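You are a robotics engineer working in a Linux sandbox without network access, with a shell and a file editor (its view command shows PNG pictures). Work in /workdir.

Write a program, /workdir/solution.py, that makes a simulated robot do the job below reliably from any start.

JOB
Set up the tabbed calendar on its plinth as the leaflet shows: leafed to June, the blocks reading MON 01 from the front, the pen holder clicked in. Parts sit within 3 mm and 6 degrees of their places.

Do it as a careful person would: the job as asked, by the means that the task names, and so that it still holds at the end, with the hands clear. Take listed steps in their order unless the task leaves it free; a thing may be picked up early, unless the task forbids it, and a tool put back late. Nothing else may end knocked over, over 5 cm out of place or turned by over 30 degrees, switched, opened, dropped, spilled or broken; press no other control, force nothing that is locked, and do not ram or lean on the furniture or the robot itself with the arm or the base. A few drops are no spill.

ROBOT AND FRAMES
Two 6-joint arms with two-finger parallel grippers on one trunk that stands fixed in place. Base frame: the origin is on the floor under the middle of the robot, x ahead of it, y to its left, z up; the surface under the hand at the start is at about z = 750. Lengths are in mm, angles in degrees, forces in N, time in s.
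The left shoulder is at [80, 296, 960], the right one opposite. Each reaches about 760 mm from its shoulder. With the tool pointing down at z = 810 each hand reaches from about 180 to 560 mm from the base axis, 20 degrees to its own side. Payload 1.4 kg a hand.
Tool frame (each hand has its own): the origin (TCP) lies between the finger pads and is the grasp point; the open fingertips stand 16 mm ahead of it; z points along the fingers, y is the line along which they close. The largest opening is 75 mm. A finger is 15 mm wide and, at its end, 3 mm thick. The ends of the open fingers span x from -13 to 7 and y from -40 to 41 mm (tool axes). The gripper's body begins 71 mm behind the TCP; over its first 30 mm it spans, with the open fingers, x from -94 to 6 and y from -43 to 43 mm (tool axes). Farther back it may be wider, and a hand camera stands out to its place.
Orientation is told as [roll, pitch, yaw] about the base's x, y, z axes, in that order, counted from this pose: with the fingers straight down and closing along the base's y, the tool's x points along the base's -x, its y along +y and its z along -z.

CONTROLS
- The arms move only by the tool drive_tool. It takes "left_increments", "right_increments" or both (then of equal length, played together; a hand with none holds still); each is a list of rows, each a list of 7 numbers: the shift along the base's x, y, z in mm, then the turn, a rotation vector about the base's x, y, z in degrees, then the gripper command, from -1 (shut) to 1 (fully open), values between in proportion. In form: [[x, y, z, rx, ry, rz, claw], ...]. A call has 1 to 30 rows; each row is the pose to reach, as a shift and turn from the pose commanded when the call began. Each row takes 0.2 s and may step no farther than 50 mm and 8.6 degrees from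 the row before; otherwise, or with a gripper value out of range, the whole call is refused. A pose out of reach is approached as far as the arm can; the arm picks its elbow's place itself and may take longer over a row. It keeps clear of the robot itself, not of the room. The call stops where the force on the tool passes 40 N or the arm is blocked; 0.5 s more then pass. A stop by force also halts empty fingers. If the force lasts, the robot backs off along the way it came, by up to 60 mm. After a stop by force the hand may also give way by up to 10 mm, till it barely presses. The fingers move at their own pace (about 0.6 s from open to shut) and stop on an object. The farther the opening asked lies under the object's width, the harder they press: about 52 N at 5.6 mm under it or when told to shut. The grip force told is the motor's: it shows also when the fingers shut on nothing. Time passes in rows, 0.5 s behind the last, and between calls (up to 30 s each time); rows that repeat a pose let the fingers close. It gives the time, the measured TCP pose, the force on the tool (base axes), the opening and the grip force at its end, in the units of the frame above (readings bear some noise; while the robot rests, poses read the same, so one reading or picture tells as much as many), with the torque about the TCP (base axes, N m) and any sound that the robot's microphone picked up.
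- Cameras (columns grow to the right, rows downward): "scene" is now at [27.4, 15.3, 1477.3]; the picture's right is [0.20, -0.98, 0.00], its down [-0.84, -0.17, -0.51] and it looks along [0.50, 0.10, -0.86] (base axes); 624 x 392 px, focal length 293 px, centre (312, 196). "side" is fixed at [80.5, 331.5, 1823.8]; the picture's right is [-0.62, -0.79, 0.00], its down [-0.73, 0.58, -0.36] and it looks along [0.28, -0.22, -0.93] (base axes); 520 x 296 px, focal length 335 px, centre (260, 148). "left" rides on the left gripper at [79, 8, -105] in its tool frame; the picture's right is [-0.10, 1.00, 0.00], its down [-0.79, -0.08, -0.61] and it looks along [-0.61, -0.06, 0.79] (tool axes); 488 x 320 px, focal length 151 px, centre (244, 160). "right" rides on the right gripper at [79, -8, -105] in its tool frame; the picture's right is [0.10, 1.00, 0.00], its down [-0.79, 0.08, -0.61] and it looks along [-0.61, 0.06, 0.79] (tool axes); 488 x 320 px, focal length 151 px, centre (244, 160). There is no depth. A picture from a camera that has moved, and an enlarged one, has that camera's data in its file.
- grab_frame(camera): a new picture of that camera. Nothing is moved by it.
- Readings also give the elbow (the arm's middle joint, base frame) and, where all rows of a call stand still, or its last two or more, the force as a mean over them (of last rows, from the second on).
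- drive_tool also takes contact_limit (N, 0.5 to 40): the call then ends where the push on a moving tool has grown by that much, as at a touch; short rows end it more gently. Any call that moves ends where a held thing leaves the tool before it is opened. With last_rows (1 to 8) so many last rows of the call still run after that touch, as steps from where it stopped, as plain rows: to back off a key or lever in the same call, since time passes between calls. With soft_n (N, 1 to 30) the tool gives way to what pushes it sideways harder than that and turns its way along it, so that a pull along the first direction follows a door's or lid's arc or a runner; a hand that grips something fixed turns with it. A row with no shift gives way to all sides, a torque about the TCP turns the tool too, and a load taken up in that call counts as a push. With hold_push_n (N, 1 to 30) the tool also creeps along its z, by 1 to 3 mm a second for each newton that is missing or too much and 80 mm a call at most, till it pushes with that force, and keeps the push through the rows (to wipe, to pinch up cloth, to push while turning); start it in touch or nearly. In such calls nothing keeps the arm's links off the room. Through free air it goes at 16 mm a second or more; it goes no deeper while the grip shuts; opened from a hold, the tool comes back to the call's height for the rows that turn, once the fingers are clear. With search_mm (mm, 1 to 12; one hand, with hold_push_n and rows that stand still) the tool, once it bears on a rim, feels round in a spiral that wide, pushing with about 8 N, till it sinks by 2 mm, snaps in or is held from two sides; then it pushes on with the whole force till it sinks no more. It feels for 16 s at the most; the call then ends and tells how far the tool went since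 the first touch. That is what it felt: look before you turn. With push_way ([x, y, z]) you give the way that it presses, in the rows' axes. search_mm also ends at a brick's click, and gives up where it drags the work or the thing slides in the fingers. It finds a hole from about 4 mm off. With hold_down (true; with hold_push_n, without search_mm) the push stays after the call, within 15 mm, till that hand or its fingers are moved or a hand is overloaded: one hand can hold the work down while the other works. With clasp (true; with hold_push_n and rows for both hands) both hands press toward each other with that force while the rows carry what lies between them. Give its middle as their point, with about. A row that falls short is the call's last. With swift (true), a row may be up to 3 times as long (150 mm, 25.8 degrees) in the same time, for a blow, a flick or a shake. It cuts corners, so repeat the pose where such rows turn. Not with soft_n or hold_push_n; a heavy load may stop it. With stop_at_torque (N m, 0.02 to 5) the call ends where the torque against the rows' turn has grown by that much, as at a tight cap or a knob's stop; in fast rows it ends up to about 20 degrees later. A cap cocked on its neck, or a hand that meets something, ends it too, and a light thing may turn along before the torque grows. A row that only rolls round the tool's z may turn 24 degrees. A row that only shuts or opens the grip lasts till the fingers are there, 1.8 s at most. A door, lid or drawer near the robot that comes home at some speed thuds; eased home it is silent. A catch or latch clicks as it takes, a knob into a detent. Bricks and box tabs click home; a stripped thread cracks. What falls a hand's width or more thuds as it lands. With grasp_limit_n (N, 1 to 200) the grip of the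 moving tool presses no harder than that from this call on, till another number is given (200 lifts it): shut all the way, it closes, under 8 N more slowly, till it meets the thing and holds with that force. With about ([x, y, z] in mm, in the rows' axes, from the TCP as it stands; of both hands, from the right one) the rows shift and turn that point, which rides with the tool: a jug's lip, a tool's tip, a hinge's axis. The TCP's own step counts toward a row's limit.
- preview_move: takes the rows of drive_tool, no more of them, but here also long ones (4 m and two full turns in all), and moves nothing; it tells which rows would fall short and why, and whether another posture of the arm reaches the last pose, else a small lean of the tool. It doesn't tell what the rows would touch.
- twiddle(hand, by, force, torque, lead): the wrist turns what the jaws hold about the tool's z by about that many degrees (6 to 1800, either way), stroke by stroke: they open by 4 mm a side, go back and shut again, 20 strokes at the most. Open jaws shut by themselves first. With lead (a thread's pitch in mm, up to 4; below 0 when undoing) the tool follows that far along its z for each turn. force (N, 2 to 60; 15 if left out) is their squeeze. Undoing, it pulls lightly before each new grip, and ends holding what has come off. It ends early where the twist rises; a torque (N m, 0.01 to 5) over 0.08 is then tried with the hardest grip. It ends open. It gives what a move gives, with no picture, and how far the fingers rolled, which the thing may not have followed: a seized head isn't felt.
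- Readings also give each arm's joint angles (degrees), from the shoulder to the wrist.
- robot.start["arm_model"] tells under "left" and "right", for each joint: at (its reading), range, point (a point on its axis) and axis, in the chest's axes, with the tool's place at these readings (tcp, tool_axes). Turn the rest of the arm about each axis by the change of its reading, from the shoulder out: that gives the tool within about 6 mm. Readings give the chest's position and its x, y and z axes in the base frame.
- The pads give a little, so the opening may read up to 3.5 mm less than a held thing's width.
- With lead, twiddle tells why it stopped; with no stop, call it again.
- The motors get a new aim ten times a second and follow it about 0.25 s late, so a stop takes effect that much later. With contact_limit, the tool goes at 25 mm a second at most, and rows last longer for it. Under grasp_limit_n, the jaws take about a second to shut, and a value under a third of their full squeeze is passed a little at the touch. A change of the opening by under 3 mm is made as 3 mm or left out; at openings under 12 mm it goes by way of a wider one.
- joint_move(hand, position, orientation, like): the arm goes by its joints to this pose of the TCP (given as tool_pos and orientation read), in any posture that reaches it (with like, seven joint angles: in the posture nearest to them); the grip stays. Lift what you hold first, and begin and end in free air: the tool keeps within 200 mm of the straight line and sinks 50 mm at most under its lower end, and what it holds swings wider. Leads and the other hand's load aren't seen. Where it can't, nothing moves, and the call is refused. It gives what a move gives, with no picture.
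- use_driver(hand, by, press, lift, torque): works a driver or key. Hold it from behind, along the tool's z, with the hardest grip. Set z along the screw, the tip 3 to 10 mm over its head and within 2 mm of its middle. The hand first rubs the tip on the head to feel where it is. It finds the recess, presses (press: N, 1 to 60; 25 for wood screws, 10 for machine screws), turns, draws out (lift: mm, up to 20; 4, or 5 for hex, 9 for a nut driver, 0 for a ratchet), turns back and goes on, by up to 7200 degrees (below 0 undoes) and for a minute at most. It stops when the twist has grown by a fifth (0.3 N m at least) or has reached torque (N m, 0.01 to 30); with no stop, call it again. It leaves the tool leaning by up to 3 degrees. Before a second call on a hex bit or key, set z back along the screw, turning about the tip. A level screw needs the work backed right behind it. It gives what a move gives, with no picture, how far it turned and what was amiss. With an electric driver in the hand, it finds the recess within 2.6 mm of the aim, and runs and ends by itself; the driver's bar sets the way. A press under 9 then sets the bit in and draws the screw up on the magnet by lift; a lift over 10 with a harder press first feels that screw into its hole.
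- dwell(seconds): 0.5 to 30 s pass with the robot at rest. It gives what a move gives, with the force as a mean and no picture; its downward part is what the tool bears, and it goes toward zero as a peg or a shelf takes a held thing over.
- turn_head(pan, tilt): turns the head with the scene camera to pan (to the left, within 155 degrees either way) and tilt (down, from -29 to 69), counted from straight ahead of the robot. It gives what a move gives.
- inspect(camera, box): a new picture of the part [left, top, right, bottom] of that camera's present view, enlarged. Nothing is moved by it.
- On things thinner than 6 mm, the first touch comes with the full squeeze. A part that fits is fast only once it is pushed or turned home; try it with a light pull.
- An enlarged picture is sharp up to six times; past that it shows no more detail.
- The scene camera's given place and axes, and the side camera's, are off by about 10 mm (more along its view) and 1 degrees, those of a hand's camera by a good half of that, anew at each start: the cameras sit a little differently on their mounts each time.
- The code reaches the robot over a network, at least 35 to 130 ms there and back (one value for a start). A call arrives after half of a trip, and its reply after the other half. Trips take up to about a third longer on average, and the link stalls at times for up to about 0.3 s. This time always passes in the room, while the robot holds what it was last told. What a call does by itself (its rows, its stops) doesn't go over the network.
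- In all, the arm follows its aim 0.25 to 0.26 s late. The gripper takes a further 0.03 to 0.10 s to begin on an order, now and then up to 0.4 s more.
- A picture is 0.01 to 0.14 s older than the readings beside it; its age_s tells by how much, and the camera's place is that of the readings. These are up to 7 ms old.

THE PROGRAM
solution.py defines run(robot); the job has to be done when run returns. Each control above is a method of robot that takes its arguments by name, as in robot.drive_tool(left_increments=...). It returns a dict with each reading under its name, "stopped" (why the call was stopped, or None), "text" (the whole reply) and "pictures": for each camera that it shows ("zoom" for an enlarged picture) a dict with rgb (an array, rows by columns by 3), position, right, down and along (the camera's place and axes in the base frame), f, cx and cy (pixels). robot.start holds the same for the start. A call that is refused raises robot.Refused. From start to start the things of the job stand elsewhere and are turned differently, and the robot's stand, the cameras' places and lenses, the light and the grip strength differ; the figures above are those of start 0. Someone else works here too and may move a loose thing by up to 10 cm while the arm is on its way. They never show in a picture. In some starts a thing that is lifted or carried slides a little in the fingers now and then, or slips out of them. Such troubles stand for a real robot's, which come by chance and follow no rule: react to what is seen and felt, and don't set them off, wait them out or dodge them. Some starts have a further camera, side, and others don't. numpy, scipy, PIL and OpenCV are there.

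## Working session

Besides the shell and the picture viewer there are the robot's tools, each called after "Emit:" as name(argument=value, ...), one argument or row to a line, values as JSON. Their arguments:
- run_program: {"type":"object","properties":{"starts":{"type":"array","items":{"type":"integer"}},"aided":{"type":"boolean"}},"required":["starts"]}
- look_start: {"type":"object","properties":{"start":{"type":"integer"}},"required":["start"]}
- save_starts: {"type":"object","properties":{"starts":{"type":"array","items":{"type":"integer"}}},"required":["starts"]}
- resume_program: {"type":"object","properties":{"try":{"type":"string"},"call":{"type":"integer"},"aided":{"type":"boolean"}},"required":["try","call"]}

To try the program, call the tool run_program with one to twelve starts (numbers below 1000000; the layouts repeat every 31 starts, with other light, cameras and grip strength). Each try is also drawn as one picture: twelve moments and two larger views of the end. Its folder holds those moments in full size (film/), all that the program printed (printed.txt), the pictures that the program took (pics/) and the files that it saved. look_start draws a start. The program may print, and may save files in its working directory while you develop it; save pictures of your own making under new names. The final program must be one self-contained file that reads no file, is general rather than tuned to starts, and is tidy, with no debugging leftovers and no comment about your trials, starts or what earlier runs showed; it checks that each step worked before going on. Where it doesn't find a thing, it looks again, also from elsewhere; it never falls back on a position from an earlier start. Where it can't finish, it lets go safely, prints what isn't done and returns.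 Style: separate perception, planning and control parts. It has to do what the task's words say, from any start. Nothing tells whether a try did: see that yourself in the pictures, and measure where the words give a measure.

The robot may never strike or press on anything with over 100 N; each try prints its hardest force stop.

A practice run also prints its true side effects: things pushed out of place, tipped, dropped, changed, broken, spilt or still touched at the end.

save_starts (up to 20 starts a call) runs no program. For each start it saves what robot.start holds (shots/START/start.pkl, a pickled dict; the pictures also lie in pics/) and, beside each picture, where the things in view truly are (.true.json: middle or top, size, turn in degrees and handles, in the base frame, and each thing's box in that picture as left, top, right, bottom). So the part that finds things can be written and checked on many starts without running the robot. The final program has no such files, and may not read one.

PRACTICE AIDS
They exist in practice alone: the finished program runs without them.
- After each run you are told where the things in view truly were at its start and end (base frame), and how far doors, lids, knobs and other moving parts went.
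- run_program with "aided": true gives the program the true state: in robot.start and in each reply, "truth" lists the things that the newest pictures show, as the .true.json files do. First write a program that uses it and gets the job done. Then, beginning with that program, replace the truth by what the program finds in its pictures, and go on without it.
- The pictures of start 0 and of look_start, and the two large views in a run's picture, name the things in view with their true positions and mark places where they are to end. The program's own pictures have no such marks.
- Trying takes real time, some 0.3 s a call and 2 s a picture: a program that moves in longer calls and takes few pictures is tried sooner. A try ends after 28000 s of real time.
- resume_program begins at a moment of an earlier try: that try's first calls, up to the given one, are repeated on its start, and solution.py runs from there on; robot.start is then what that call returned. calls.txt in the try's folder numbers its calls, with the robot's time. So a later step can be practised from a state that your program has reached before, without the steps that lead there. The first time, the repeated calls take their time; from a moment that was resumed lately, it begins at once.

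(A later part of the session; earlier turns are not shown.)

```bash
cd /workdir && ls && ls src && wc -l src/* && cat src/job.py
```

```text
backup
build.py
dbg
dev
final.py
mont.py
pics
py
rc
rd
rs
runs
sd
shots
show
sm
solution.py
src
start0
tr
__pycache__
arms.py
cell.py
eyes.py
geometry.py
header.txt
job.py
parts.py
plans.py
room.py
survey.py
vision.py
      0 src/__pycache__
    313 src/arms.py
    109 src/cell.py
    108 src/eyes.py
    129 src/geometry.py
      6 src/header.txt
    532 src/job.py
    323 src/parts.py
    463 src/plans.py
    192 src/room.py
    301 src/survey.py
    457 src/vision.py
   2933 totalwc: src/__pycache__: Is a directory
```

```bash
cd /workdir && cat src/job.py
```

```text
from survey import *
# ======================================================================
# Control: the job, step by step
# ======================================================================
RIB_WIDTH, BOARDS_WIDTH, RINGS_WIDTH = 70.6, 4.0, 11.4
TOUCH_GIVE = 1.2
LOOKOUTS = [[330, 130, 260], [250, -60, 260], [0, -90, 300], [-280, -40, 280]]
TITLES = {"plinth": "plinth", "calendar": "calendar", "rack": "pen rack", "weekday": "weekday block",
          "white": "white cube", "red": "red cube", "holder": "pen holder", "pen": "desk pen"}


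class Job:
    def __init__(self, robot):
        self.link, self.layout = Link(robot), Layout()
        self.left, self.right = self.arms = [Arm(self.link, name, self.layout) for name in ("left", "right")]
        self.survey = Survey(Camera(self.link, "scene"), self.arms, self.layout)
        self.left.other, self.right.other = self.right, self.left
        self.grip, self.move, self.clicked, self.bedded = None, None, False, False
        self.reaches, self.askew = {}, {}

    # ---- moving and looking round ----

    def park(self):
        for arm in self.arms:
            arm.park()

    def carry_to(self, arm, name, goal, pace):
        arrived = arm.go(goal, pace)
        need(arm.carries, f"the {TITLES[name]} slipped from the {arm.name} hand")
        need(arrived, f"there is no way for the {TITLES[name]}")

    def cameras(self):
        """The head; then the hands, as they hover over one part of the desk after another."""
        yield self.survey.head
        pad = self.layout["pad"]
        for eye in transform(pad, LOOKOUTS):
            target = np.r_[eye[:2] + 30 * pad[:2, 1], PAD_TOP]
            for arm in sorted(self.arms, key=lambda each: -each.side * eye[1]):
                if arm.calibrated and not arm.carries and arm.go(arm.viewpoint(target, [eye - back * X for back in (0, 40, 80)])):
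                    yield arm.camera
                    arm.park()
                    break

    def find(self, name):
        need(any(self.survey.find(name, camera) for camera in self.cameras()), f"the {TITLES[name]} is nowhere to be seen")
        self.park()
        return self.layout[name]

    def get_ready(self):
        """Finds the things, and calibrates both hands on the plinth."""
        need(self.survey.find_desk(), "the desk pad with the plinth is nowhere to be seen")
        plinth = self.layout["plinth"]
        for name in ("calendar", "rack", "holder", "pen", *BLOCK_SIZES):
            self.survey.find(name, self.survey.head)
        for arm in self.arms:
            arm.calibrate(plinth, self.layout.corners("calendar"))
            arm.park()
        self.left.calibrated = self.right.calibrated = length(difference(self.find("plinth"), plinth)) < 3

    def is_ready(self):
        return all(arm.calibrated for arm in self.arms)

    # ---- the plinth ----

    def plinth_is_handy(self):
        plinth = self.find("plinth")
        return abs(wrap(yaw_of(plinth) - yaw_of(self.layout["pad"]))) <= 8 and can_set_on(self.right, plinth)

    def move_plinth(self):
        plan = plan_plinth_move(self.layout, self.arms)
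        need(plan is not None, "there is no room to move the plinth")
        arm, grip, way = plan
        hand, plinth = arm.hand, self.layout["plinth"]
        hand.open_to(FULL_OPENING)
        homeward = unit((hand.chain.points[0] - place_of(plinth)) * [1, 1, 0])
        above = [shifted(plinth @ grip, 60 * Z + back * homeward) for back in (0, 20, 40, 60)]
        need(arm.go(arm.best(above, spare=15)), "the plinth is out of reach")
        seen = arm.sight(EDGES["plinth"], plinth, 0.6, hidden=self.layout.corners("calendar"))
        need(seen is not None, "the plinth is not where it was")
        arm.close_in(shifted(seen @ grip, 2 * Z), shifted(seen @ grip, 12 * Z))
        hand.lean(-10 * Z, rows=3)
        for force in (10, 200):
            hand.open_to(0, grasp_limit_n=force)
        need(arm.holds(RIB_WIDTH), "the fingers missed the plinth's grooves")
        way = [frame @ grip for frame in way]
        for goals, pace in ((way[:1], 0.3), (way[1:2], 0.3), (way[2:3], 0.3), (way[3:-2], 0.7), (way[-2:-1], 0.4)):
            hand.glide(*goals, pace=pace)
            need(arm.holds(RIB_WIDTH), "the plinth slipped from the fingers")
            hand.settle(goals[-1], within=np.full(6, 2.5), tries=3)
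        hand.glide(way[-1], pace=0.1, learn=False)
        hand.lean(-10 * Z, rows=3)
        arm.let_go(FULL_OPENING, 70)
        self.layout.note("plinth", way[-1] @ inverse(grip))

    # ---- step 1: the calendar into the grooves ----

    def measure_calendar(self):
        """The standing calendar's pose in the plinth's frame."""
        if not self.survey.inspect_calendar():
            self.find("plinth")
            need(self.survey.inspect_calendar(), "the calendar is not to be seen on its plinth")
        return self.layout.on_plinth("calendar")

    def calendar_stands(self):
        if any(arm.carries for arm in self.arms):
            return False
        self.find("calendar")
        return self.layout.bases["calendar"] == "plinth" and in_grooves(self.measure_calendar())

    def stand_calendar(self):
        """Goes on from wherever the calendar is: on its riser, in a hand, or standing out of the grooves."""
        base = self.layout.bases.get("calendar")
        if self.survey.landmarks is None:
            self.survey.learn_print()
        self.find("plinth")
        if base == "plinth":
            self.take_by_rings(self.layout["calendar"], RING_LOOKS[1:])
            self.right.hand.glide(shifted(self.right.hand.pose, 35 * Z), pace=0.3)
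        if base == "pad":
            self.lift_calendar()
        if not self.right.carries:
            self.hand_over()
        self.swing_open()
        self.set_in_grooves()

    def lift_calendar(self):
        """Takes the lying calendar by its lower edge. That is raised before the fingers shut, lest they squeeze it out."""
        arm, hand, lying = self.left, self.left.hand, self.layout["calendar"]
        need(foot_overhangs(self.layout), "the calendar lies where no finger gets under it")
        looks = [lying @ pose(rx(20) @ rz(yaw) @ TOOL_DOWN, [-30, -150, 150]) for yaw in (60, 90, 30)]
        need(arm.go(arm.best(looks)), "the calendar is out of reach")
        lying = arm.sight(self.survey.front, lying, 0.7, slack=10)
        need(lying is not None, "the calendar is not where it was")
        posture = arm.best(FOOT_POSTURES, lambda each: [lying @ at for at in foot_approach(*each)],
                           opening=FOOT_OPENING, ignore=("calendar", "riser", "desk"), spare=8, gap=9)
        need(posture is not None, "the calendar's lower edge is out of reach")
        ready, before, grip, raised, *lift = foot_approach(*posture)
        hand.open_to(FOOT_OPENING)
        need(arm.go(lying @ ready), "the calendar is out of reach")
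        lying = arm.sight(self.survey.front, lying, 0.45)
        need(lying is not None, "the calendar is not where it was")
        arm.close_in(lying @ grip, lying @ before, within=2)
        hand.open_to(FOOT_OPENING - 19)
        hand.glide(lying @ raised, pace=0.25)
        hand.open_to(0, grasp_limit_n=200)
        hand.glide(*[lying @ at for at in lift], pace=0.4)
        need(arm.holds(BOARDS_WIDTH), "the left hand missed the calendar")
        self.grip = foot_grip(posture[0])
        self.layout.note_taken("calendar")
        arm.carry(balls_of("calendar", self.grip))

    def take_by_rings(self, calendar, looks):
        arm, hand = self.right, self.right.hand
        hand.open_to(50)
        for look, slack in zip(looks, (10, 4)):
            need(arm.go(calendar @ look), "the calendar's rings are out of reach")
            calendar = arm.sight(self.survey.front, calendar, 0.5, slack)
            need(calendar is not None, "the right hand can't see the calendar")
        hand.glide(*[calendar @ at for at in RING_APPROACH[:-1]], pace=0.6)
        arm.close_in(calendar @ ring_grip(), calendar @ RING_APPROACH[-1])
        grip = inverse(calendar) @ hand.pose
        hand.open_to(0, grasp_limit_n=200)
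        need(arm.holds(RINGS_WIDTH), "the right hand missed the calendar's rings")
        self.grip = grip
        self.layout.note_taken("calendar")
        arm.carry(tent_balls(grip))

    def hand_over(self):
        """Passes the calendar to the right hand."""
        left, right = self.arms
        offers = (each for each in handover_poses() if right.merit(
            [each @ at for at in (*RING_LOOKS, *RING_APPROACH, ring_grip())], 50, ("other arm",), spare=8) >= 1)
        offer = left.best(offers, lambda each: [each @ self.grip], spare=8)
        need(offer is not None, "there is no room to pass the calendar over")
        self.carry_to(left, "calendar", offer @ self.grip, 0.6)
        left.hand.settle(offer @ self.grip, within=np.full(6, 3.0), tries=2)
        self.take_by_rings(left.hand.pose @ inverse(self.grip), RING_LOOKS)
        left.let_go(40, 70)
        left.park()

    def swing_open(self):
        """Holds the calendar face up, so that its back board swings out, and sees how it has turned in the fingers.

        The hinge holds that board only while it is tipped little farther than it will stand.
        """
        arm, hand = self.right, self.right.hand
        if tilt_of(hand.pose @ inverse(self.grip)) > 42:
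            self.carry_to(arm, "calendar", arm.best(each @ self.grip for each in handover_poses()), 0.5)
        seen = self.survey.head.sight(self.survey.front, hand.pose @ inverse(self.grip), (6, 6, 4, 5, 5, 3), 0.5)
        if seen is not None:
            self.grip = pose(inverse(seen) @ hand.pose, place_of(self.grip))
            arm.load = tent_balls(self.grip)

    def set_in_grooves(self):
        """Lowers the calendar step by step while the left hand watches it, and lets it go."""
        left, right = self.arms
        hand, plinth, height = right.hand, self.layout["plinth"], 25
        above = [shifted(plinth @ SETTING @ self.grip, [-back, 0, 45 - back / 4]) for back in (0, 20, 40)]
        self.carry_to(right, "calendar", right.best(above, spare=1, gap=5), 0.5)
        left.hand.open_to(0)
        eyes = transform(plinth, [[-240, -170, 190], [-260, -150, 220], [-200, -200, 220]])
        need(left.go(left.viewpoint(transform(plinth, [-30, 10, 45]), eyes)), "the left hand can't get a view")
        for _ in range(8):
            goal = shifted(plinth @ SETTING @ self.grip, height * Z)
            hand.glide(goal, pace=0.2)
            hand.settle(goal, transform(inverse(self.grip), [0, FOOT, -40]), (0.8, 0.8, 1.5, 0.8, 0.5, 0.5), tries=5)
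            need(right.carries, "the calendar slipped from the right hand")
            seen, spread = self.survey.watch_calendar(left.camera, hand.pose @ inverse(self.grip))
            need(seen is not None, "the left hand can't see the calendar over the plinth")
            self.grip = inverse(plinth @ seen) @ hand.pose
            if spread < SPREAD - 0.4:
                hand.glide(shifted(hand.pose, 30 * Z), pace=0.3)
                raise Trouble("the calendar's back board has swung in")
            lowered = shifted(seen, (SETTING[2, 3] - seen[2, 3]) * Z)
            if height == 3 and setting_error(lowered, CALENDAR_WAIST) < 2 and in_grooves(lowered):
                break
            height = 3 if height <= 12 and setting_error(lowered, CALENDAR_FEET) < 3 else 12
        hand.glide(shifted(plinth @ SETTING @ self.grip, -1.5 * Z), pace=0.08, learn=False)
        right.let_go(34)
        self.layout.note("calendar", plinth @ SETTING)

    # ---- step 2: leafing ----

    def shows_june(self):
        self.measure_calendar()
        return self.survey.month == JUNE

    def turn_leaf(self):
        """Lifts the front leaf by its tab and lets it fall behind; the right hand takes the tabs on the right."""
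        month, calendar = self.survey.month, self.layout["calendar"]
        need(month < JUNE, "the calendar is leafed past June")
        arm = self.left if month % 2 else self.right
        posture = arm.best(LEAF_POSTURES, lambda each: [calendar @ at for at in leaf_stroke(month, each)],
                           opening=0, ignore=("calendar",), spare=8, gap=9)
        need(posture is not None, "a tab is out of reach")
        ready, beside, behind, *over, away = leaf_stroke(month, posture)
        calendar = self.come_to_calendar(arm, ready)
        arm.close_in(calendar @ behind, calendar @ beside, within=1.5)
        arm.hand.glide(*[calendar @ at for at in over])
        arm.hand.glide(calendar @ away)

    def come_to_calendar(self, arm, ready):
        """Takes the shut fingers to this pose in the calendar's frame. Gives the calendar's pose as seen from there."""
        arm.hand.open_to(0)
        need(arm.go(self.layout["calendar"] @ ready), "there is no way to the calendar")
        calendar = arm.sight(self.survey.front, self.layout["calendar"], 0.45)
        need(calendar is not None, f"the {arm.name} hand can't see the calendar")
        return calendar

    def calendar_is_centred(self):
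        calendar = self.measure_calendar()
        return in_grooves(calendar) and length(calendar_miss(calendar)) < (2.2 if self.clicked else 1.6)

    def nudge_calendar(self):
        """Pushes the calendar toward its place with a fingertip. A push that falls short tells how far the next has to reach."""
        calendar, standing = self.layout["calendar"], self.layout.on_plinth("calendar")
        miss = calendar_miss(standing)
        way = max((X, -X, Y, -Y), key=lambda each: each @ miss)
        end = -way[0] or np.copysign(1, yaw_of(standing))
        for arm in self.arms if end < 0 and way[1] <= 0 else self.arms[::-1]:
            touch = arm.best(nudge_touches(way, end), lambda each: [calendar @ at for at in nudge_stroke(each, way)],
                             opening=0, ignore=("calendar",), spare=10, gap=5)
            if touch is not None:
                break
        need(touch is not None, "the calendar's edge is out of reach")
        hand, along, push = arm.hand, self.layout["plinth"][:3, :3] @ way, (arm.name, *way)
        calendar = self.come_to_calendar(arm, nudge_stroke(touch, way)[0])
        ready, before, touching = (calendar @ at for at in nudge_stroke(touch, way))
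        need(hand.glide(before, pace=0.5), f"the {arm.name} hand was held up")
        hand.settle(before)
        reached = hand.creep(touching, along, self.reaches.get(push, along @ transform(touching, FINGERTIP) + way @ miss + 0.8))
        hand.glide(before, ready, pace=0.5)
        self.park()
        self.reaches[push] = reached + way @ calendar_miss(self.measure_calendar())

    # ---- steps 3 to 5: the blocks, the holder and the pen ----

    def is_seated(self, name):
        self.find("plinth")
        if any(arm.carries for arm in self.arms):
            return False
        self.find(name)
        return sits_in_seat(name, self.layout.on_plinth(name)) and (self.clicked if name == "holder" else not self.askew.get(name))

    def seat(self, name):
        """Takes a small part, unless a hand has it already, and brings it to its seat or to a stop on the way.

        A holder that is in its hole is only pressed on: a pull would lift the plinth.
        """
        if name == "holder" and self.layout.socket_of(name) == "plinth":
            return self.bed_holder()
        if not any(arm.carries for arm in self.arms):
            self.move = (plan_block_move if name in BLOCK_SIZES else plan_rod_move)(self.layout, self.arms[::-1], name)
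            need(self.move is not None, f"the {TITLES[name]} is out of reach")
            self.survey.remember_desk(name)
            if not self.grasp(self.move):
                return self.move.arm.back_off()
            self.lift(self.move)
        elif name in BLOCK_SIZES and self.move.misses >= 2:
            self.move = plan_retreat(self.layout, self.move) or self.move
        put = {"holder": self.plug_in, "pen": self.put_in_holder}.get(name, self.put_in_pocket)
        (put if self.move.base == "plinth" else self.set_down)(self.move)
        self.leave(self.move)
        self.askew[name] = name in BLOCK_SIZES and self.move.base == "plinth" and self.survey.sits_askew(self.move.arm.camera, name)

    def grasp(self, move):
        """Shuts the fingers on a part. Tells False, with the part's pose put right, if it lies otherwise than was thought."""
        arm, hand, name, grip = move.arm, move.arm.hand, move.name, move.grip
        guess, up = self.layout[name], hover_for(name) * Z
        hand.open_to(opening_for(name, grip, move.spare))
        above = shifted(twisted(guess, move.twist) @ grip, up)
        need(arm.go(above), f"there is no way to the {TITLES[name]}")
        seen = self.survey.sight_part(arm.camera, name)
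        if seen is None and arm.go(above @ offset(z=-40)):
            seen = self.survey.sight_part(arm.camera, name)
        need(seen is not None, f"the {TITLES[name]} is not where it was")
        if name in ROD_SIZES:
            seen = pose(axes_from(seen[:3, 2], guess[:3, 1]), place_of(seen))
        if (np.abs(difference(seen, guess)) > [15, 15, 10, 15, 15, 15]).any():
            self.layout.note(name, seen)
            return False
        goal = twisted(seen, move.twist) @ grip
        arm.close_in(goal, shifted(goal, 0.55 * (up - up @ goal[:3, 1] * goal[:3, 1])), within=1.5)
        if has_fallen(name, seen):
            hand.press(shifted(goal, -3 * Z), -1.5 * Z)
        hand.open_to(0, grasp_limit_n=200)
        need(arm.holds(opening_for(name, grip) - 1, 4), f"the fingers missed the {TITLES[name]}")
        return True

    def lift(self, move):
        arm, name = move.arm, move.name
        arm.hand.glide(shifted(arm.hand.pose, hover_for(name) * Z), pace=0.3)
        need(arm.holds(opening_for(name, move.grip) - 2, 3.5), f"the {TITLES[name]} slipped from the fingers")
        self.layout.note_taken(name)
        arm.carry(balls_of(name, move.grip, 10))
        self.grip = move.grip
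        self.measure_grip(move)

    def measure_grip(self, move, proof=0.45):
        """Tells whether the held part shows near where it last was, or near where it was taken."""
        for guess in (self.grip, move.grip):
            grip = move.arm.camera.measure_grip(EDGES[move.name], guess, proof)
            if grip is not None:
                self.grip = grip
                return True
        return False

    def bring(self, move, near):
        """Brings the held part to rest in this pose near its place. Gives the pose of its base as the hand sees it."""
        arm, hand, name = move.arm, move.arm.hand, move.name
        base = self.layout[move.base]
        above = shifted(base @ move.end @ self.grip, hover_for(name) * Z)
        self.carry_to(arm, name, above, 0.7)
        hand.settle(above, within=np.full(6, 2.0), tries=2)
        need(self.measure_grip(move), f"the {TITLES[name]} is not to be seen in the hand")
        foot = place_of(inverse(self.grip))
        if move.base == "plinth":
            base = self.survey.sight_plinth_past(arm.camera, name, hand.pose @ inverse(self.grip), base, (4, 4, 1.5, 0.7, 0.7, 1.2))
            need(base is not None, "the plinth is not where it was")
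            hand.glide(shifted(base @ near @ self.grip, 4 * Z), pace=0.25)
            hand.settle(shifted(base @ near @ self.grip, 4 * Z), foot, tries=3)
            nearer = self.survey.sight_plinth_past(arm.camera, name, hand.pose @ inverse(self.grip), base, (1, 1, 0.5, 0.3, 0.3, 0.4))
            base = base if nearer is None else nearer
        hand.glide(base @ near @ self.grip, pace=0.25)
        hand.settle(base @ near @ self.grip, foot)
        return base

    def set_down(self, move):
        hand, base = move.arm.hand, self.bring(move, shifted(move.end, 7 * Z))
        hand.glide(base @ move.end @ self.grip, pace=0.06, learn=False)
        hand.press(shifted(base @ move.end @ self.grip, -2 * Z), -1.5 * Z)

    def put_in_holder(self, move):
        """The pen's tip enters along the line of sight, so that an error in distance does no harm.

        It goes on down in a loose grip, which does not lever the holder.
        """
        hand, sight = move.arm.hand, -unit(transform(self.grip, place_of(move.arm.camera.mount)))
        before, entered, sunk = (move.end @ offset(*BORE_DEPTH * Z + step) for step in (-13 * sight, 1.5 * sight, -15 * Z))
        base = self.bring(move, before)
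        hand.glide(base @ entered @ self.grip, pace=0.06, learn=False)
        hand.settle(base @ entered @ self.grip, place_of(inverse(self.grip)), (1.2, 1.2, 3, 2, 2, 3), tries=2)
        hand.glide(base @ sunk @ self.grip, pace=0.06, learn=False)
        self.measure_grip(move, proof=0.72)
        if (np.abs(difference(hand.pose @ inverse(self.grip), base @ sunk)[:3]) > 7).any():
            self.lift_off(move, 35)
            raise Trouble("the desk pen missed its holder")
        hand.open_to(0, grasp_limit_n=3)
        hand.glide(base @ move.end @ self.grip, pace=0.06, learn=False)
        hand.press(base @ move.end @ self.grip, -1.5 * Z)

    def feel_for_seat(self, move, base):
        """Dips the part's lowest corner into its seat, draws it against the walls there and sets it upright.

        Gives the way drawn, and how far the part rose meanwhile.
        """
        hand, way = move.arm.hand, base[:3, :3] @ drawing_way(move.dips[0])
        dipped, drawn, upright = (base @ frame @ self.grip for frame in move.dips[0][1:])
        hand.press(dipped, -1.5 * Z, rows=4)
        touch = lowest_height(move.name, hand.pose @ inverse(self.grip))
        hand.press(drawn, 3 * way - 1.5 * Z, rows=5)
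        hand.press(upright, 1.5 * way - 3 * Z, rows=4)
        return way, lowest_height(move.name, hand.pose @ inverse(self.grip)) - touch

    def lift_off(self, move, height):
        """Lifts a part that missed its seat; the next try draws it another way."""
        move.dips, move.misses = move.dips[1:] + move.dips[:1], move.misses + 1
        move.arm.hand.relax()
        move.arm.hand.glide(shifted(move.arm.hand.pose, height * Z), pace=0.3)

    def put_in_pocket(self, move):
        hand = move.arm.hand
        way, rise = self.feel_for_seat(move, self.bring(move, move.dips[0][0]))
        if rise > 1.5:
            self.lift_off(move, hover_for(move.name))
            raise Trouble(f"the {TITLES[move.name]} did not sink into its pocket")
        middle = shifted(hand.pose, -2.2 * way)
        hand.relax()
        hand.glide(shifted(middle, 1.5 * Z), learn=False)
        hand.press(middle, -1.5 * Z)

    def touch_plinth(self, move, near):
        """Sets the holder down on the plinth's top from this pose, and lifts it again.

        Gives the plinth's pose, put right along the line of sight, where the camera tells it least well.
        """
        hand, base = move.arm.hand, self.bring(move, near)
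        hand.press(shifted(base @ near @ self.grip, -12 * Z), -1.5 * Z, rows=5)
        held = hand.pose @ inverse(self.grip)
        rise = lowest_height(move.name, inverse(base) @ held) + TOUCH_GIVE
        base = slid_along_sight(held, move.arm.camera.pose, rise) @ inverse(held) @ base
        hand.glide(base @ near @ self.grip, pace=0.25, learn=False)
        return base

    def plug_in(self, move):
        hand, over = move.arm.hand, move.dips[0][0]
        base = self.touch_plinth(move, shifted(over, -9 * drawing_way(move.dips[0])))
        over, seen = (base @ frame @ self.grip for frame in (shifted(over, -2.5 * Z), move.end))
        hand.glide(over, pace=0.25)
        hand.settle(over, place_of(inverse(self.grip)))
        self.link.sounds = ""
        way, _ = self.feel_for_seat(move, base)
        felt = pose(seen, [*(place_of(hand.pose) - 0.7 * way)[:2], seen[2, 3]])
        hand.press(felt, -7 * Z, rows=3)
        if "snap" not in self.link.sounds and hand.pose[2, 3] > felt[2, 3] + 0.62 * PEG_LENGTH:
            self.lift_off(move, 25)
            stayed = self.survey.sight_plinth_past(move.arm.camera, move.name, hand.pose @ inverse(self.grip), base, (3, 3, 3, 0.7, 0.7, 1))
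            need(stayed is None or stayed[2, 3] > base[2, 3] + 6, "the pen holder did not sink into its hole")
            hand.press(felt, -7 * Z, rows=10)
        for force in range(11, 24, 4):
            if "snap" in self.link.sounds or not hand.press(felt, -force * Z):
                break
        self.clicked = "snap" in self.link.sounds

    def holder_is_upright(self):
        return self.bedded and tilt_of(self.find("holder")) < 1.1

    def bed_holder(self):
        """Bears down on the holder's rim with shut fingers and rocks it, so that its collar comes to lie flat."""
        plan = plan_bedding(self.layout, self.arms[::-1])
        need(plan is not None, "the pen holder's top is out of reach")
        arm, touch = plan
        hand = arm.hand
        hand.open_to(0)
        need(arm.go(shifted(self.layout["holder"] @ touch, 40 * Z)), "there is no way to the pen holder")
        seen = self.survey.sight_part(arm.camera, "holder")
        need(seen is not None, "the plinth is not where it was")
        goal = seen @ touch
        arm.close_in(shifted(goal, 5 * Z), shifted(goal, 14 * Z))
        hand.press(goal, -5 * Z, rows=3)
        need(hand.pose[2, 3] > goal[2, 3] - 8, "the fingers missed the pen holder's rim")
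        self.bedded = all(hand.press(goal, rz(yaw_of(seen)) @ force, rows=2) for force in bedding_forces(touch))
        self.clicked = "snap" in self.link.sounds
        arm.let_go(0, 40)

    def leave(self, move):
        arm, hand = move.arm, move.arm.hand
        hand.relax()
        hand.open_to(opening_for(move.name, move.grip, LEAVING_SPARE if move.name in BLOCK_SIZES else 20))
        arm.load = arm.load[:0]
        hand.glide(shifted(hand.pose, hover_for(move.name) * Z), pace=0.3)
        self.layout.note(move.name, self.layout[move.base] @ move.end)

    # ---- the whole ----

    def achieve(self, is_done, attempt, tries):
        """Makes attempts till a look shows that the step is done. Tells whether it is."""
        for remaining in range(tries, -1, -1):
            try:
                self.park()
                if is_done():
                    return True
                if remaining:
                    attempt()
            except (Trouble, self.link.robot.Refused) as trouble:
                print(f"Trouble: {trouble}.")
                for arm in self.arms:
                    arm.back_off()
        return False

    def do(self):
        """Takes the steps in their order, then goes over them once more. Gives what is not done."""
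        for arm in self.arms:
            arm.hand.swing(arm.rest)
        steps = {"finding the things": (self.is_ready, self.get_ready, 3),
                 "standing the calendar in the grooves": (self.calendar_stands, self.stand_calendar, 6),
                 "leafing to June": (self.shows_june, self.turn_leaf, 11),
                 "centring the calendar": (self.calendar_is_centred, self.nudge_calendar, 7),
                 **{f"seating the {TITLES[name]}": (partial(self.is_seated, name), partial(self.seat, name), 9) for name in SEATS}}
        titles = list(steps)
        preparations = {titles[1]: (self.plinth_is_handy, self.move_plinth, 4), titles[-1]: (self.holder_is_upright, self.bed_holder, 3)}
        for k, title in enumerate(titles):
            if title in preparations:
                self.achieve(*preparations[title])
            done = self.achieve(*steps[title])
            if not done and (k < 3 or any(arm.carries for arm in self.arms) or "holder" in title and not self.clicked):
                return titles[k:]
        return [title for title in titles[2:] if not self.achieve(*steps[title][:2], 2)]

    def withdraw(self):
        """Puts down what the hands still carry, and takes them clear."""
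        for arm in self.arms:
            if arm.carries:
                arm.put_down(transform(self.layout["pad"], [[x, y, 0] for y in (60, 0, -60) for x in range(-300, 400, 50)]))
        self.park()


def run(robot):
    job = Job(robot)
    undone = job.do()
    job.withdraw()
    print("Not done: " + "; ".join(undone) + "." if undone else "The calendar is set up.")
```

```bash
cd /workdir && cat src/survey.py
```

```text
from cell import *
# ======================================================================
# Perception: finding the things on the desk
# ======================================================================
HEAD_TURNS = ((4, 56), (22, 52), (-14, 52))
DESK_REGION = box_corners([-490, -215, 0], [590, 295, 0])
TOPS = {"rack": PAD_TOP + 34, "plinth": PLINTH_TOP - 1, "pad": PAD_TOP}
STANDING_HEIGHTS = {"plinth": PLINTH_TOP, "calendar": 795.0, "rack": PAD_TOP, **dict.fromkeys(BLOCK_SIZES, PAD_TOP + 15)}


def desk_white(view):
    """The colour of the bare desk, which is the lightest large thing in view."""
    points = Patch.GRID[::2, ::2] + PAD_TOP * Z
    colours = view.colours(points)[view.shows(view.project(points))]
    low, high = np.percentile(colours.sum(1), (80, 96))
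    return np.median(colours[(colours.sum(1) >= low) & (colours.sum(1) <= high)], 0)


def pad_white(view, pad):
    """The same colour, reckoned from that of the pad; None if too little of the pad shows."""
    points = transform(pad, [[x, y, 0] for x in range(-410, 420, 20) for y in range(-140, 150, 20)])
    logs = np.log(view.colours(points)[view.shows(view.project(points))] + 1)
    if len(logs) < 20:
        return None
    commonest = logs[(cdist(logs, logs) < 0.15).sum(1).argmax()]
    red, blue, brightness = PATCHES["pad"].tone
    return np.exp(commonest - [red, 0, blue] + (red + blue) / 3 - brightness)


class Survey:
    """Keeps the layout up to date from what the cameras show."""

    def __init__(self, head, arms, layout):
        self.head, self.arms, self.layout = head, arms, layout
        self.earlier, self.landmarks, self.front, self.tabs, self.month = {}, None, None, None, 0

    # ---- the desk as a whole ----

    def level_head(self, seen, height):
        """Corrects the head's pose from a thing that lies level at this height. Gives that thing's pose."""
        level = turned_about(seen, turn(np.degrees(np.cross(seen[:3, 2], Z))), place_of(self.head.pose))
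        level = slid_along_sight(level, self.head.pose, height - level[2, 3])
        self.head.pose = level @ inverse(seen) @ self.head.pose
        return level

    def find_desk(self):
        """Turns the head till it shows the desk pad and the plinth. Tells whether it does."""
        for pan, tilt in HEAD_TURNS:
            if self.find_pad(self.head.turn(pan, tilt)) and self.find("plinth", self.head):
                self.level_on_plinth()
                return True
        return False

    def find_pad(self, view):
        """Levels the head's pose on the desk pad. Tells whether that was found."""
        spots = (spot @ pose(rz(180 * (spot[0, 1] < 0))) for spot in PATCHES["pad"].spots(view, PAD_TOP, desk_white(view), 2))
        for spot, reach in itertools.product(spots, (50, 110)):
            for guess in sweep_poses(view, PAD_EDGES, spot, reach, range(-16, 17, 4))[:2]:
                fit = locate(view, PAD_EDGES, guess, (15, 15, 15, 1.2, 1.2, 1.5), 0.75)
                pad = self.head.sight(PAD_EDGES, fit.frame, (5, 5, 5, 1, 1, 1), 0.75) if fit.support > 0.8 else None
                if pad is not None:
                    self.layout.note_pad(self.level_head(pad, PAD_TOP))
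                    return True
        return False

    def level_on_plinth(self):
        """Corrects the head's pose once more: the plinth's many edges tell more than the pad's outline."""
        seen = self.head.sight(EDGES["plinth"], self.layout["plinth"], (6, 6, 6, 0.7, 0.7, 2), 0.65)
        if seen is not None and tilt_of(seen) < 1:
            self.layout.note("plinth", self.level_head(seen, PLINTH_TOP))

    def blockers(self, name, camera, point=None, besides=None):
        """The corners of the things that may hide one at this point, or anywhere on the desk, from a camera."""
        bases = {self.layout.bases.get(name), "riser" if name == "calendar" else None}
        others = {"calendar", "riser", "rack", *SEATS} - {name, besides} - bases
        eye = place_of(camera.pose)
        loads = [transform(arm.hand.pose, arm.load[:, :3]) for arm in self.arms if arm.carries and camera is not arm.camera]
        return [corners for corners in self.layout.corners(*others) + loads if point is None or name in ("plinth", "rack")
                or length(corners.mean(0) - eye) < length(point - eye)]

    def view_of(self, camera, name, model, guess, doubt):
        return camera.look_for(model, guess, doubt, self.blockers(name, camera, place_of(guess)))

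    def on_desk(self, points):
        local = transform(inverse(self.layout["pad"]), points)[..., :2]
        return ((local > DESK_REGION[0, :2] + 25) & (local < DESK_REGION[-1, :2] - 25)).all(-1)

    def desk_view(self, camera):
        return camera.look(transform(self.layout["pad"], DESK_REGION), 0)

    def resting_at(self, view, pixel, name, stance):
        """The pose of a loose part in this stance whose middle shows at this pixel."""
        height = transform(stance, EDGES[name].middle)[2]
        for base, top in TOPS.items():
            foot = offset(*view.on_level(pixel, top + height) - height * Z)
            if base in ("pad", self.layout.base_under(foot)):
                return foot @ stance

    def spots(self, camera, name):
        """Poses near which a thing may be, going by its colour."""
        patch, view = PATCHES[name], self.desk_view(camera)
        for corners in self.blockers(name, camera) + self.layout.corners("leaflet"):
            view.hide(corners, 0)
        white = pad_white(view, self.layout["pad"])
        for spot in () if white is None else patch.spots(view, STANDING_HEIGHTS[name], white, 4, self.on_desk):
            pixel = view.project(transform(spot, -patch.middle))
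            yield self.resting_at(view, pixel, name, STANCES[name][0]) if name in BLOCK_SIZES else spot

    def remember_desk(self, name):
        """Keeps a view of the desk from before a loose part is first taken."""
        if name not in self.earlier:
            self.earlier[name] = self.desk_view(self.head)
            for corners in self.layout.corners(name):
                self.earlier[name].hide(corners, 0)

    def changes(self, name):
        """Poses near which a loose part may be, going by what has changed since then."""
        view = self.desk_view(self.head)
        frames = [self.resting_at(view, pixel, name, STANCES[name][0]) for pixel in changed_places(view, self.earlier[name])]
        return [frame for frame in frames if self.on_desk(transform(frame, EDGES[name].middle))][:4]

    def candidates(self, camera, name, guess, doubt, rough):
        """A view of where a loose part may be, and the poses to try: near a rough guess, the best ones of each stance."""
        size, count = PART_SIZES[name].max(), 20 if name in ROD_SIZES else 10
        view = self.view_of(camera, name, EDGES[name], guess, doubt + rough * size / 4)
        if not rough:
            return view, [guess]
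        pixel, reach = view.project(transform(guess, EDGES[name].middle)), 11 + size / 6
        starts = [self.resting_at(view, pixel, name, stance) for stance in STANCES[name]]
        yaws = np.arange(0, 90 if np.ptp(PART_SIZES[name]) == 0 else 180, 7.5)
        return view, [sweep_poses(view, model, frame, reach / 3, (-3, 0, 3))[0] for start in starts for model in LOOSE_EDGES[name]
                      for frame in sweep_poses(view, model, start, reach, yaws, count)[:2]]

    # ---- one thing near a guess ----

    def sight_large(self, camera, name, guess, rough):
        """The pose of the plinth, the lying calendar or the rack, or None. A rough guess is a spot of its colour."""
        doubt = camera.doubt_at(place_of(guess)) + [5, 5, 0, 0, 0, 3]
        guesses = [guess @ pose(rz(way)) @ offset(*-PATCHES[name].middle) for way in (0, 180)] if rough else [guess]
        for guess in sorted(guesses, key=lambda each: -each[:3, 0] @ self.layout["pad"][:3, 0]):
            view = self.view_of(camera, name, EDGES[name], guess, doubt + 6 * rough)
            guess = sweep_poses(view, EDGES[name], guess, 25, range(-12, 13, 3))[0] if rough else guess
            fit = locate(view, EDGES[name], guess, doubt, 0.55)
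            if fit.support > 0.5 and fit.weakest > 0.3 and fit.count > 16:
                return fit.frame if name == "calendar" else levelled(fit.frame, STANDING_HEIGHTS[name])
        return None

    def sight_block(self, camera, name, guess, rough=False):
        """A block's pose, or None. One that fits badly as it was thought to lie may lean on something."""
        doubt = camera.doubt_at(place_of(guess)) + [2, 2, 0.3, 3, 3, 4]
        floor = PLINTH_TOP + 1.5 if self.layout.base_under(guess) == "plinth" else 0
        view, guesses = self.candidates(camera, name, guess, doubt, rough)
        best, most = None, 0.0
        for leaning in (False, True):
            for each in guesses if most < 0.9 else ():
                fit, reading = locate_block(view, name, each, doubt + leaning * np.array([0, 0, 1, 5, 5, 1]), floor)
                worth = fit.support + reading / 3 - 0.1 * leaning
                if worth > most and fit.count > 12 and fit.support > (0.55 if reading > CLEAR_READING else 0.7 + 0.1 * rough):
                    best, most = fit.frame, worth
        return best

    def sight_base(self, camera, base):
        """The pose of the rack or the plinth as this camera sees it, or None."""
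        guess = self.layout[base]
        model = FINE_PLINTH_EDGES if base == "plinth" else EDGES[base]
        return camera.sight(model, guess, camera.doubt_at(place_of(guess)), 0.5, self.blockers(base, camera))

    def sight_socketed(self, camera, name, base, frame):
        """The pose of the holder or the pen in the rack or on the plinth, which has this pose; or None."""
        place, sunk, play = SOCKETS[name, base]
        guess = frame @ place
        return camera.sight(EDGES[name].above(guess, guess[2, 3] + sunk), guess, play, 0.5)

    def sight_rod(self, camera, name, guess, rough=False):
        """The pose of the holder or the pen where it is in no hole, or None."""
        doubt = 2 * camera.doubt_at(place_of(guess)) + [2, 2, 0, 1, 1, 3]
        view, guesses = self.candidates(camera, name, guess, doubt, rough)
        fit = max((locate(view, *LOOSE_EDGES[name], each, doubt) for each in guesses), key=lambda each: each.count * each.support ** 2)
        return fit.frame if fit.count > 16 and fit.support > 0.45 + 0.15 * rough else None

    # ---- one thing, wherever it is ----

    def guesses(self, camera, name):
        """Poses at which to look for a thing, each with whether it is a rough one."""
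        if name in self.layout.poses and (name not in ROD_SIZES or name in self.layout.bases and not self.layout.socket_of(name)):
            yield self.layout[name], False
        if name in self.earlier and camera is self.head:
            yield from ((guess, True) for guess in self.changes(name))
        if name in PATCHES:
            yield from ((guess, True) for guess in self.spots(camera, name))

    def find(self, name, camera):
        """Looks for a thing where it was, then all over the desk. Tells whether it was found."""
        if name == "calendar" and self.landmarks is not None:
            return self.find_by_print(camera)
        if name in ROD_SIZES and self.find_socketed(name, camera):
            return True
        sight = self.sight_block if name in BLOCK_SIZES else self.sight_rod if name in ROD_SIZES else self.sight_large
        for guess, rough in self.guesses(camera, name):
            frame = sight(camera, name, guess, rough)
            if frame is not None:
                near_by = camera is not self.head and name in BLOCK_SIZES and self.layout.base_under(frame) == "plinth"
                self.layout.note(name, self.seated_pose(camera, name, frame) if near_by else frame)
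                return True
        return False

    def seated_pose(self, camera, name, frame):
        """A block's pose on the plinth, freed of the errors of the hand that saw it."""
        seen = self.sight_base(camera, "plinth")
        if seen is None:
            return frame
        seated = slid_along_sight(frame, camera.pose, SEATS[name][2, 3] - (inverse(seen) @ frame)[2, 3])
        return self.layout["plinth"] @ inverse(seen) @ seated

    def sits_askew(self, camera, name):
        """Whether a hand's near view shows a block leaning on the rim of its pocket; the head tells that poorly."""
        block, plinth = self.sight_block(camera, name, self.layout[name]), self.sight_base(camera, "plinth")
        return block is not None and plinth is not None and corner_rise(name, inverse(plinth) @ block) > 3.5

    def find_socketed(self, name, camera):
        for base in sorted(("rack", "plinth"), key=lambda each: each != self.layout.bases.get(name, "rack")):
            if camera is self.head:
                seen = self.layout[base] if self.find(base, camera) else None
            else:
                seen = self.sight_base(camera, base) if base in self.layout.poses else None
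            frame = None if seen is None else self.sight_socketed(camera, name, base, seen)
            if frame is not None:
                self.layout.note(name, self.layout[base] @ inverse(seen) @ frame)
                return True
        return False

    def sight_part(self, camera, name):
        """A small part's pose as a hand sees it from near by, or None."""
        base = self.layout.socket_of(name)
        if base is None:
            return (self.sight_block if name in BLOCK_SIZES else self.sight_rod)(camera, name, self.layout[name])
        seen = self.sight_base(camera, base)
        if seen is not None and (name, base) == ("holder", "plinth"):
            return seen @ self.layout.on_plinth(name)
        return None if seen is None else self.sight_socketed(camera, name, base, seen)

    def sight_plinth_past(self, camera, name, held, guess, doubt):
        """The plinth's pose as a hand sees it past the part that it holds in this pose, or None."""
        model, besides = (PLINTH_WITH_HOLDER, "holder") if name == "pen" else (FINE_PLINTH_EDGES, None)
        hidden = [transform(held, box_corners(*SHAPES[name][-1])), *self.blockers("plinth", camera, besides=besides)]
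        return camera.sight(model, guess, doubt, 0.5, hidden, fewest=9)

    # ---- the calendar ----

    def learn_print(self):
        """Takes down the print of the calendar on its riser, by which it is then known from any side."""
        view = self.head.look(transform(self.layout["calendar"], box_corners(*CALENDAR_BOX)), 12)
        frame = locate(view, EDGES["calendar"], self.layout["calendar"], (4, 4, 2, 1, 1, 2), 0.55).frame
        self.front = printed_calendar(view, frame, 0)
        self.tabs, self.landmarks = self.front.prints[:12], Landmarks(view, frame, CALENDAR_BOX)
        self.layout.note("riser", frame)

    def find_by_print(self, camera):
        """Looks all over the desk for the calendar, lying or standing. Tells whether it was found."""
        guesses = [self.layout["calendar"]] * ("calendar" in self.layout.bases)
        for guess in self.landmarks.poses_in(self.desk_view(camera)) + guesses:
            frame = camera.sight(self.front, guess, (8, 8, 8, 3, 3, 3), 0.5)
            if frame is not None:
                self.layout.note("calendar", frame)
                return True
        return False

    def watch_calendar(self, camera, calendar):
        """The pose of the carried calendar in the plinth's frame as a hand sees the two, or None; and its spread."""
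        plinth = self.layout["plinth"]
        view = camera.look(np.r_[transform(plinth, PLINTH_CORNERS), transform(calendar, TENT_CORNERS)], 14)
        front = locate(view, self.front, calendar, (8, 8, 8, 2, 2, 2), 0.6)
        spread = spread_of(view, front.frame)
        view.hide(transform(front.frame, TENT_CORNERS))
        base = locate(view, EDGES["plinth"], plinth, camera.doubt_at(place_of(plinth)))
        return (inverse(base.frame) @ front.frame if front.support > 0.5 and base.support > 0.55 else None), spread

    def inspect_calendar(self):
        """Measures the standing calendar and its plinth, and reads the month off the first tab in front.

        The calendar's distance is taken from the height of the grooves. Tells whether both were seen.
        """
        plinth, calendar = self.layout["plinth"], self.layout["calendar"]
        view = self.head.look(np.r_[transform(plinth, PLINTH_CORNERS), transform(calendar, TENT_CORNERS)], 10)
        model = calendar_edges(JUNE)
        model.prints = self.tabs[JUNE:]
        near_by = length(calendar_miss(self.layout.on_plinth("calendar"))) < 10
        front = locate(view, model, plinth @ STANDING if near_by else calendar, (6, 6, 2, 2, 2, 3)).frame
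        in_front = [month for month in range(12) if tab_shows(view, self.tabs, front, month)]
        if len(in_front) <= 3:
            return False
        if in_front[0] != self.month:
            self.month, self.front = in_front[0], printed_calendar(view, front, in_front[0])
        for corners in [transform(front, TENT_CORNERS), *self.layout.corners(*SEATS)]:
            view.hide(corners)
        base = locate(view, EDGES["plinth"], plinth, (5, 5, 0.3, 0.1, 0.1, 2))
        if base.support > 0.5:
            self.layout.note("plinth", levelled(base.frame, PLINTH_TOP))
            rise = PLINTH_TOP - RECESS_DEPTH - transform(front, [0, FOOT, -3])[2]
            self.layout.note("calendar", slid_along_sight(front, self.head.pose, rise))
        return base.support > 0.5
```

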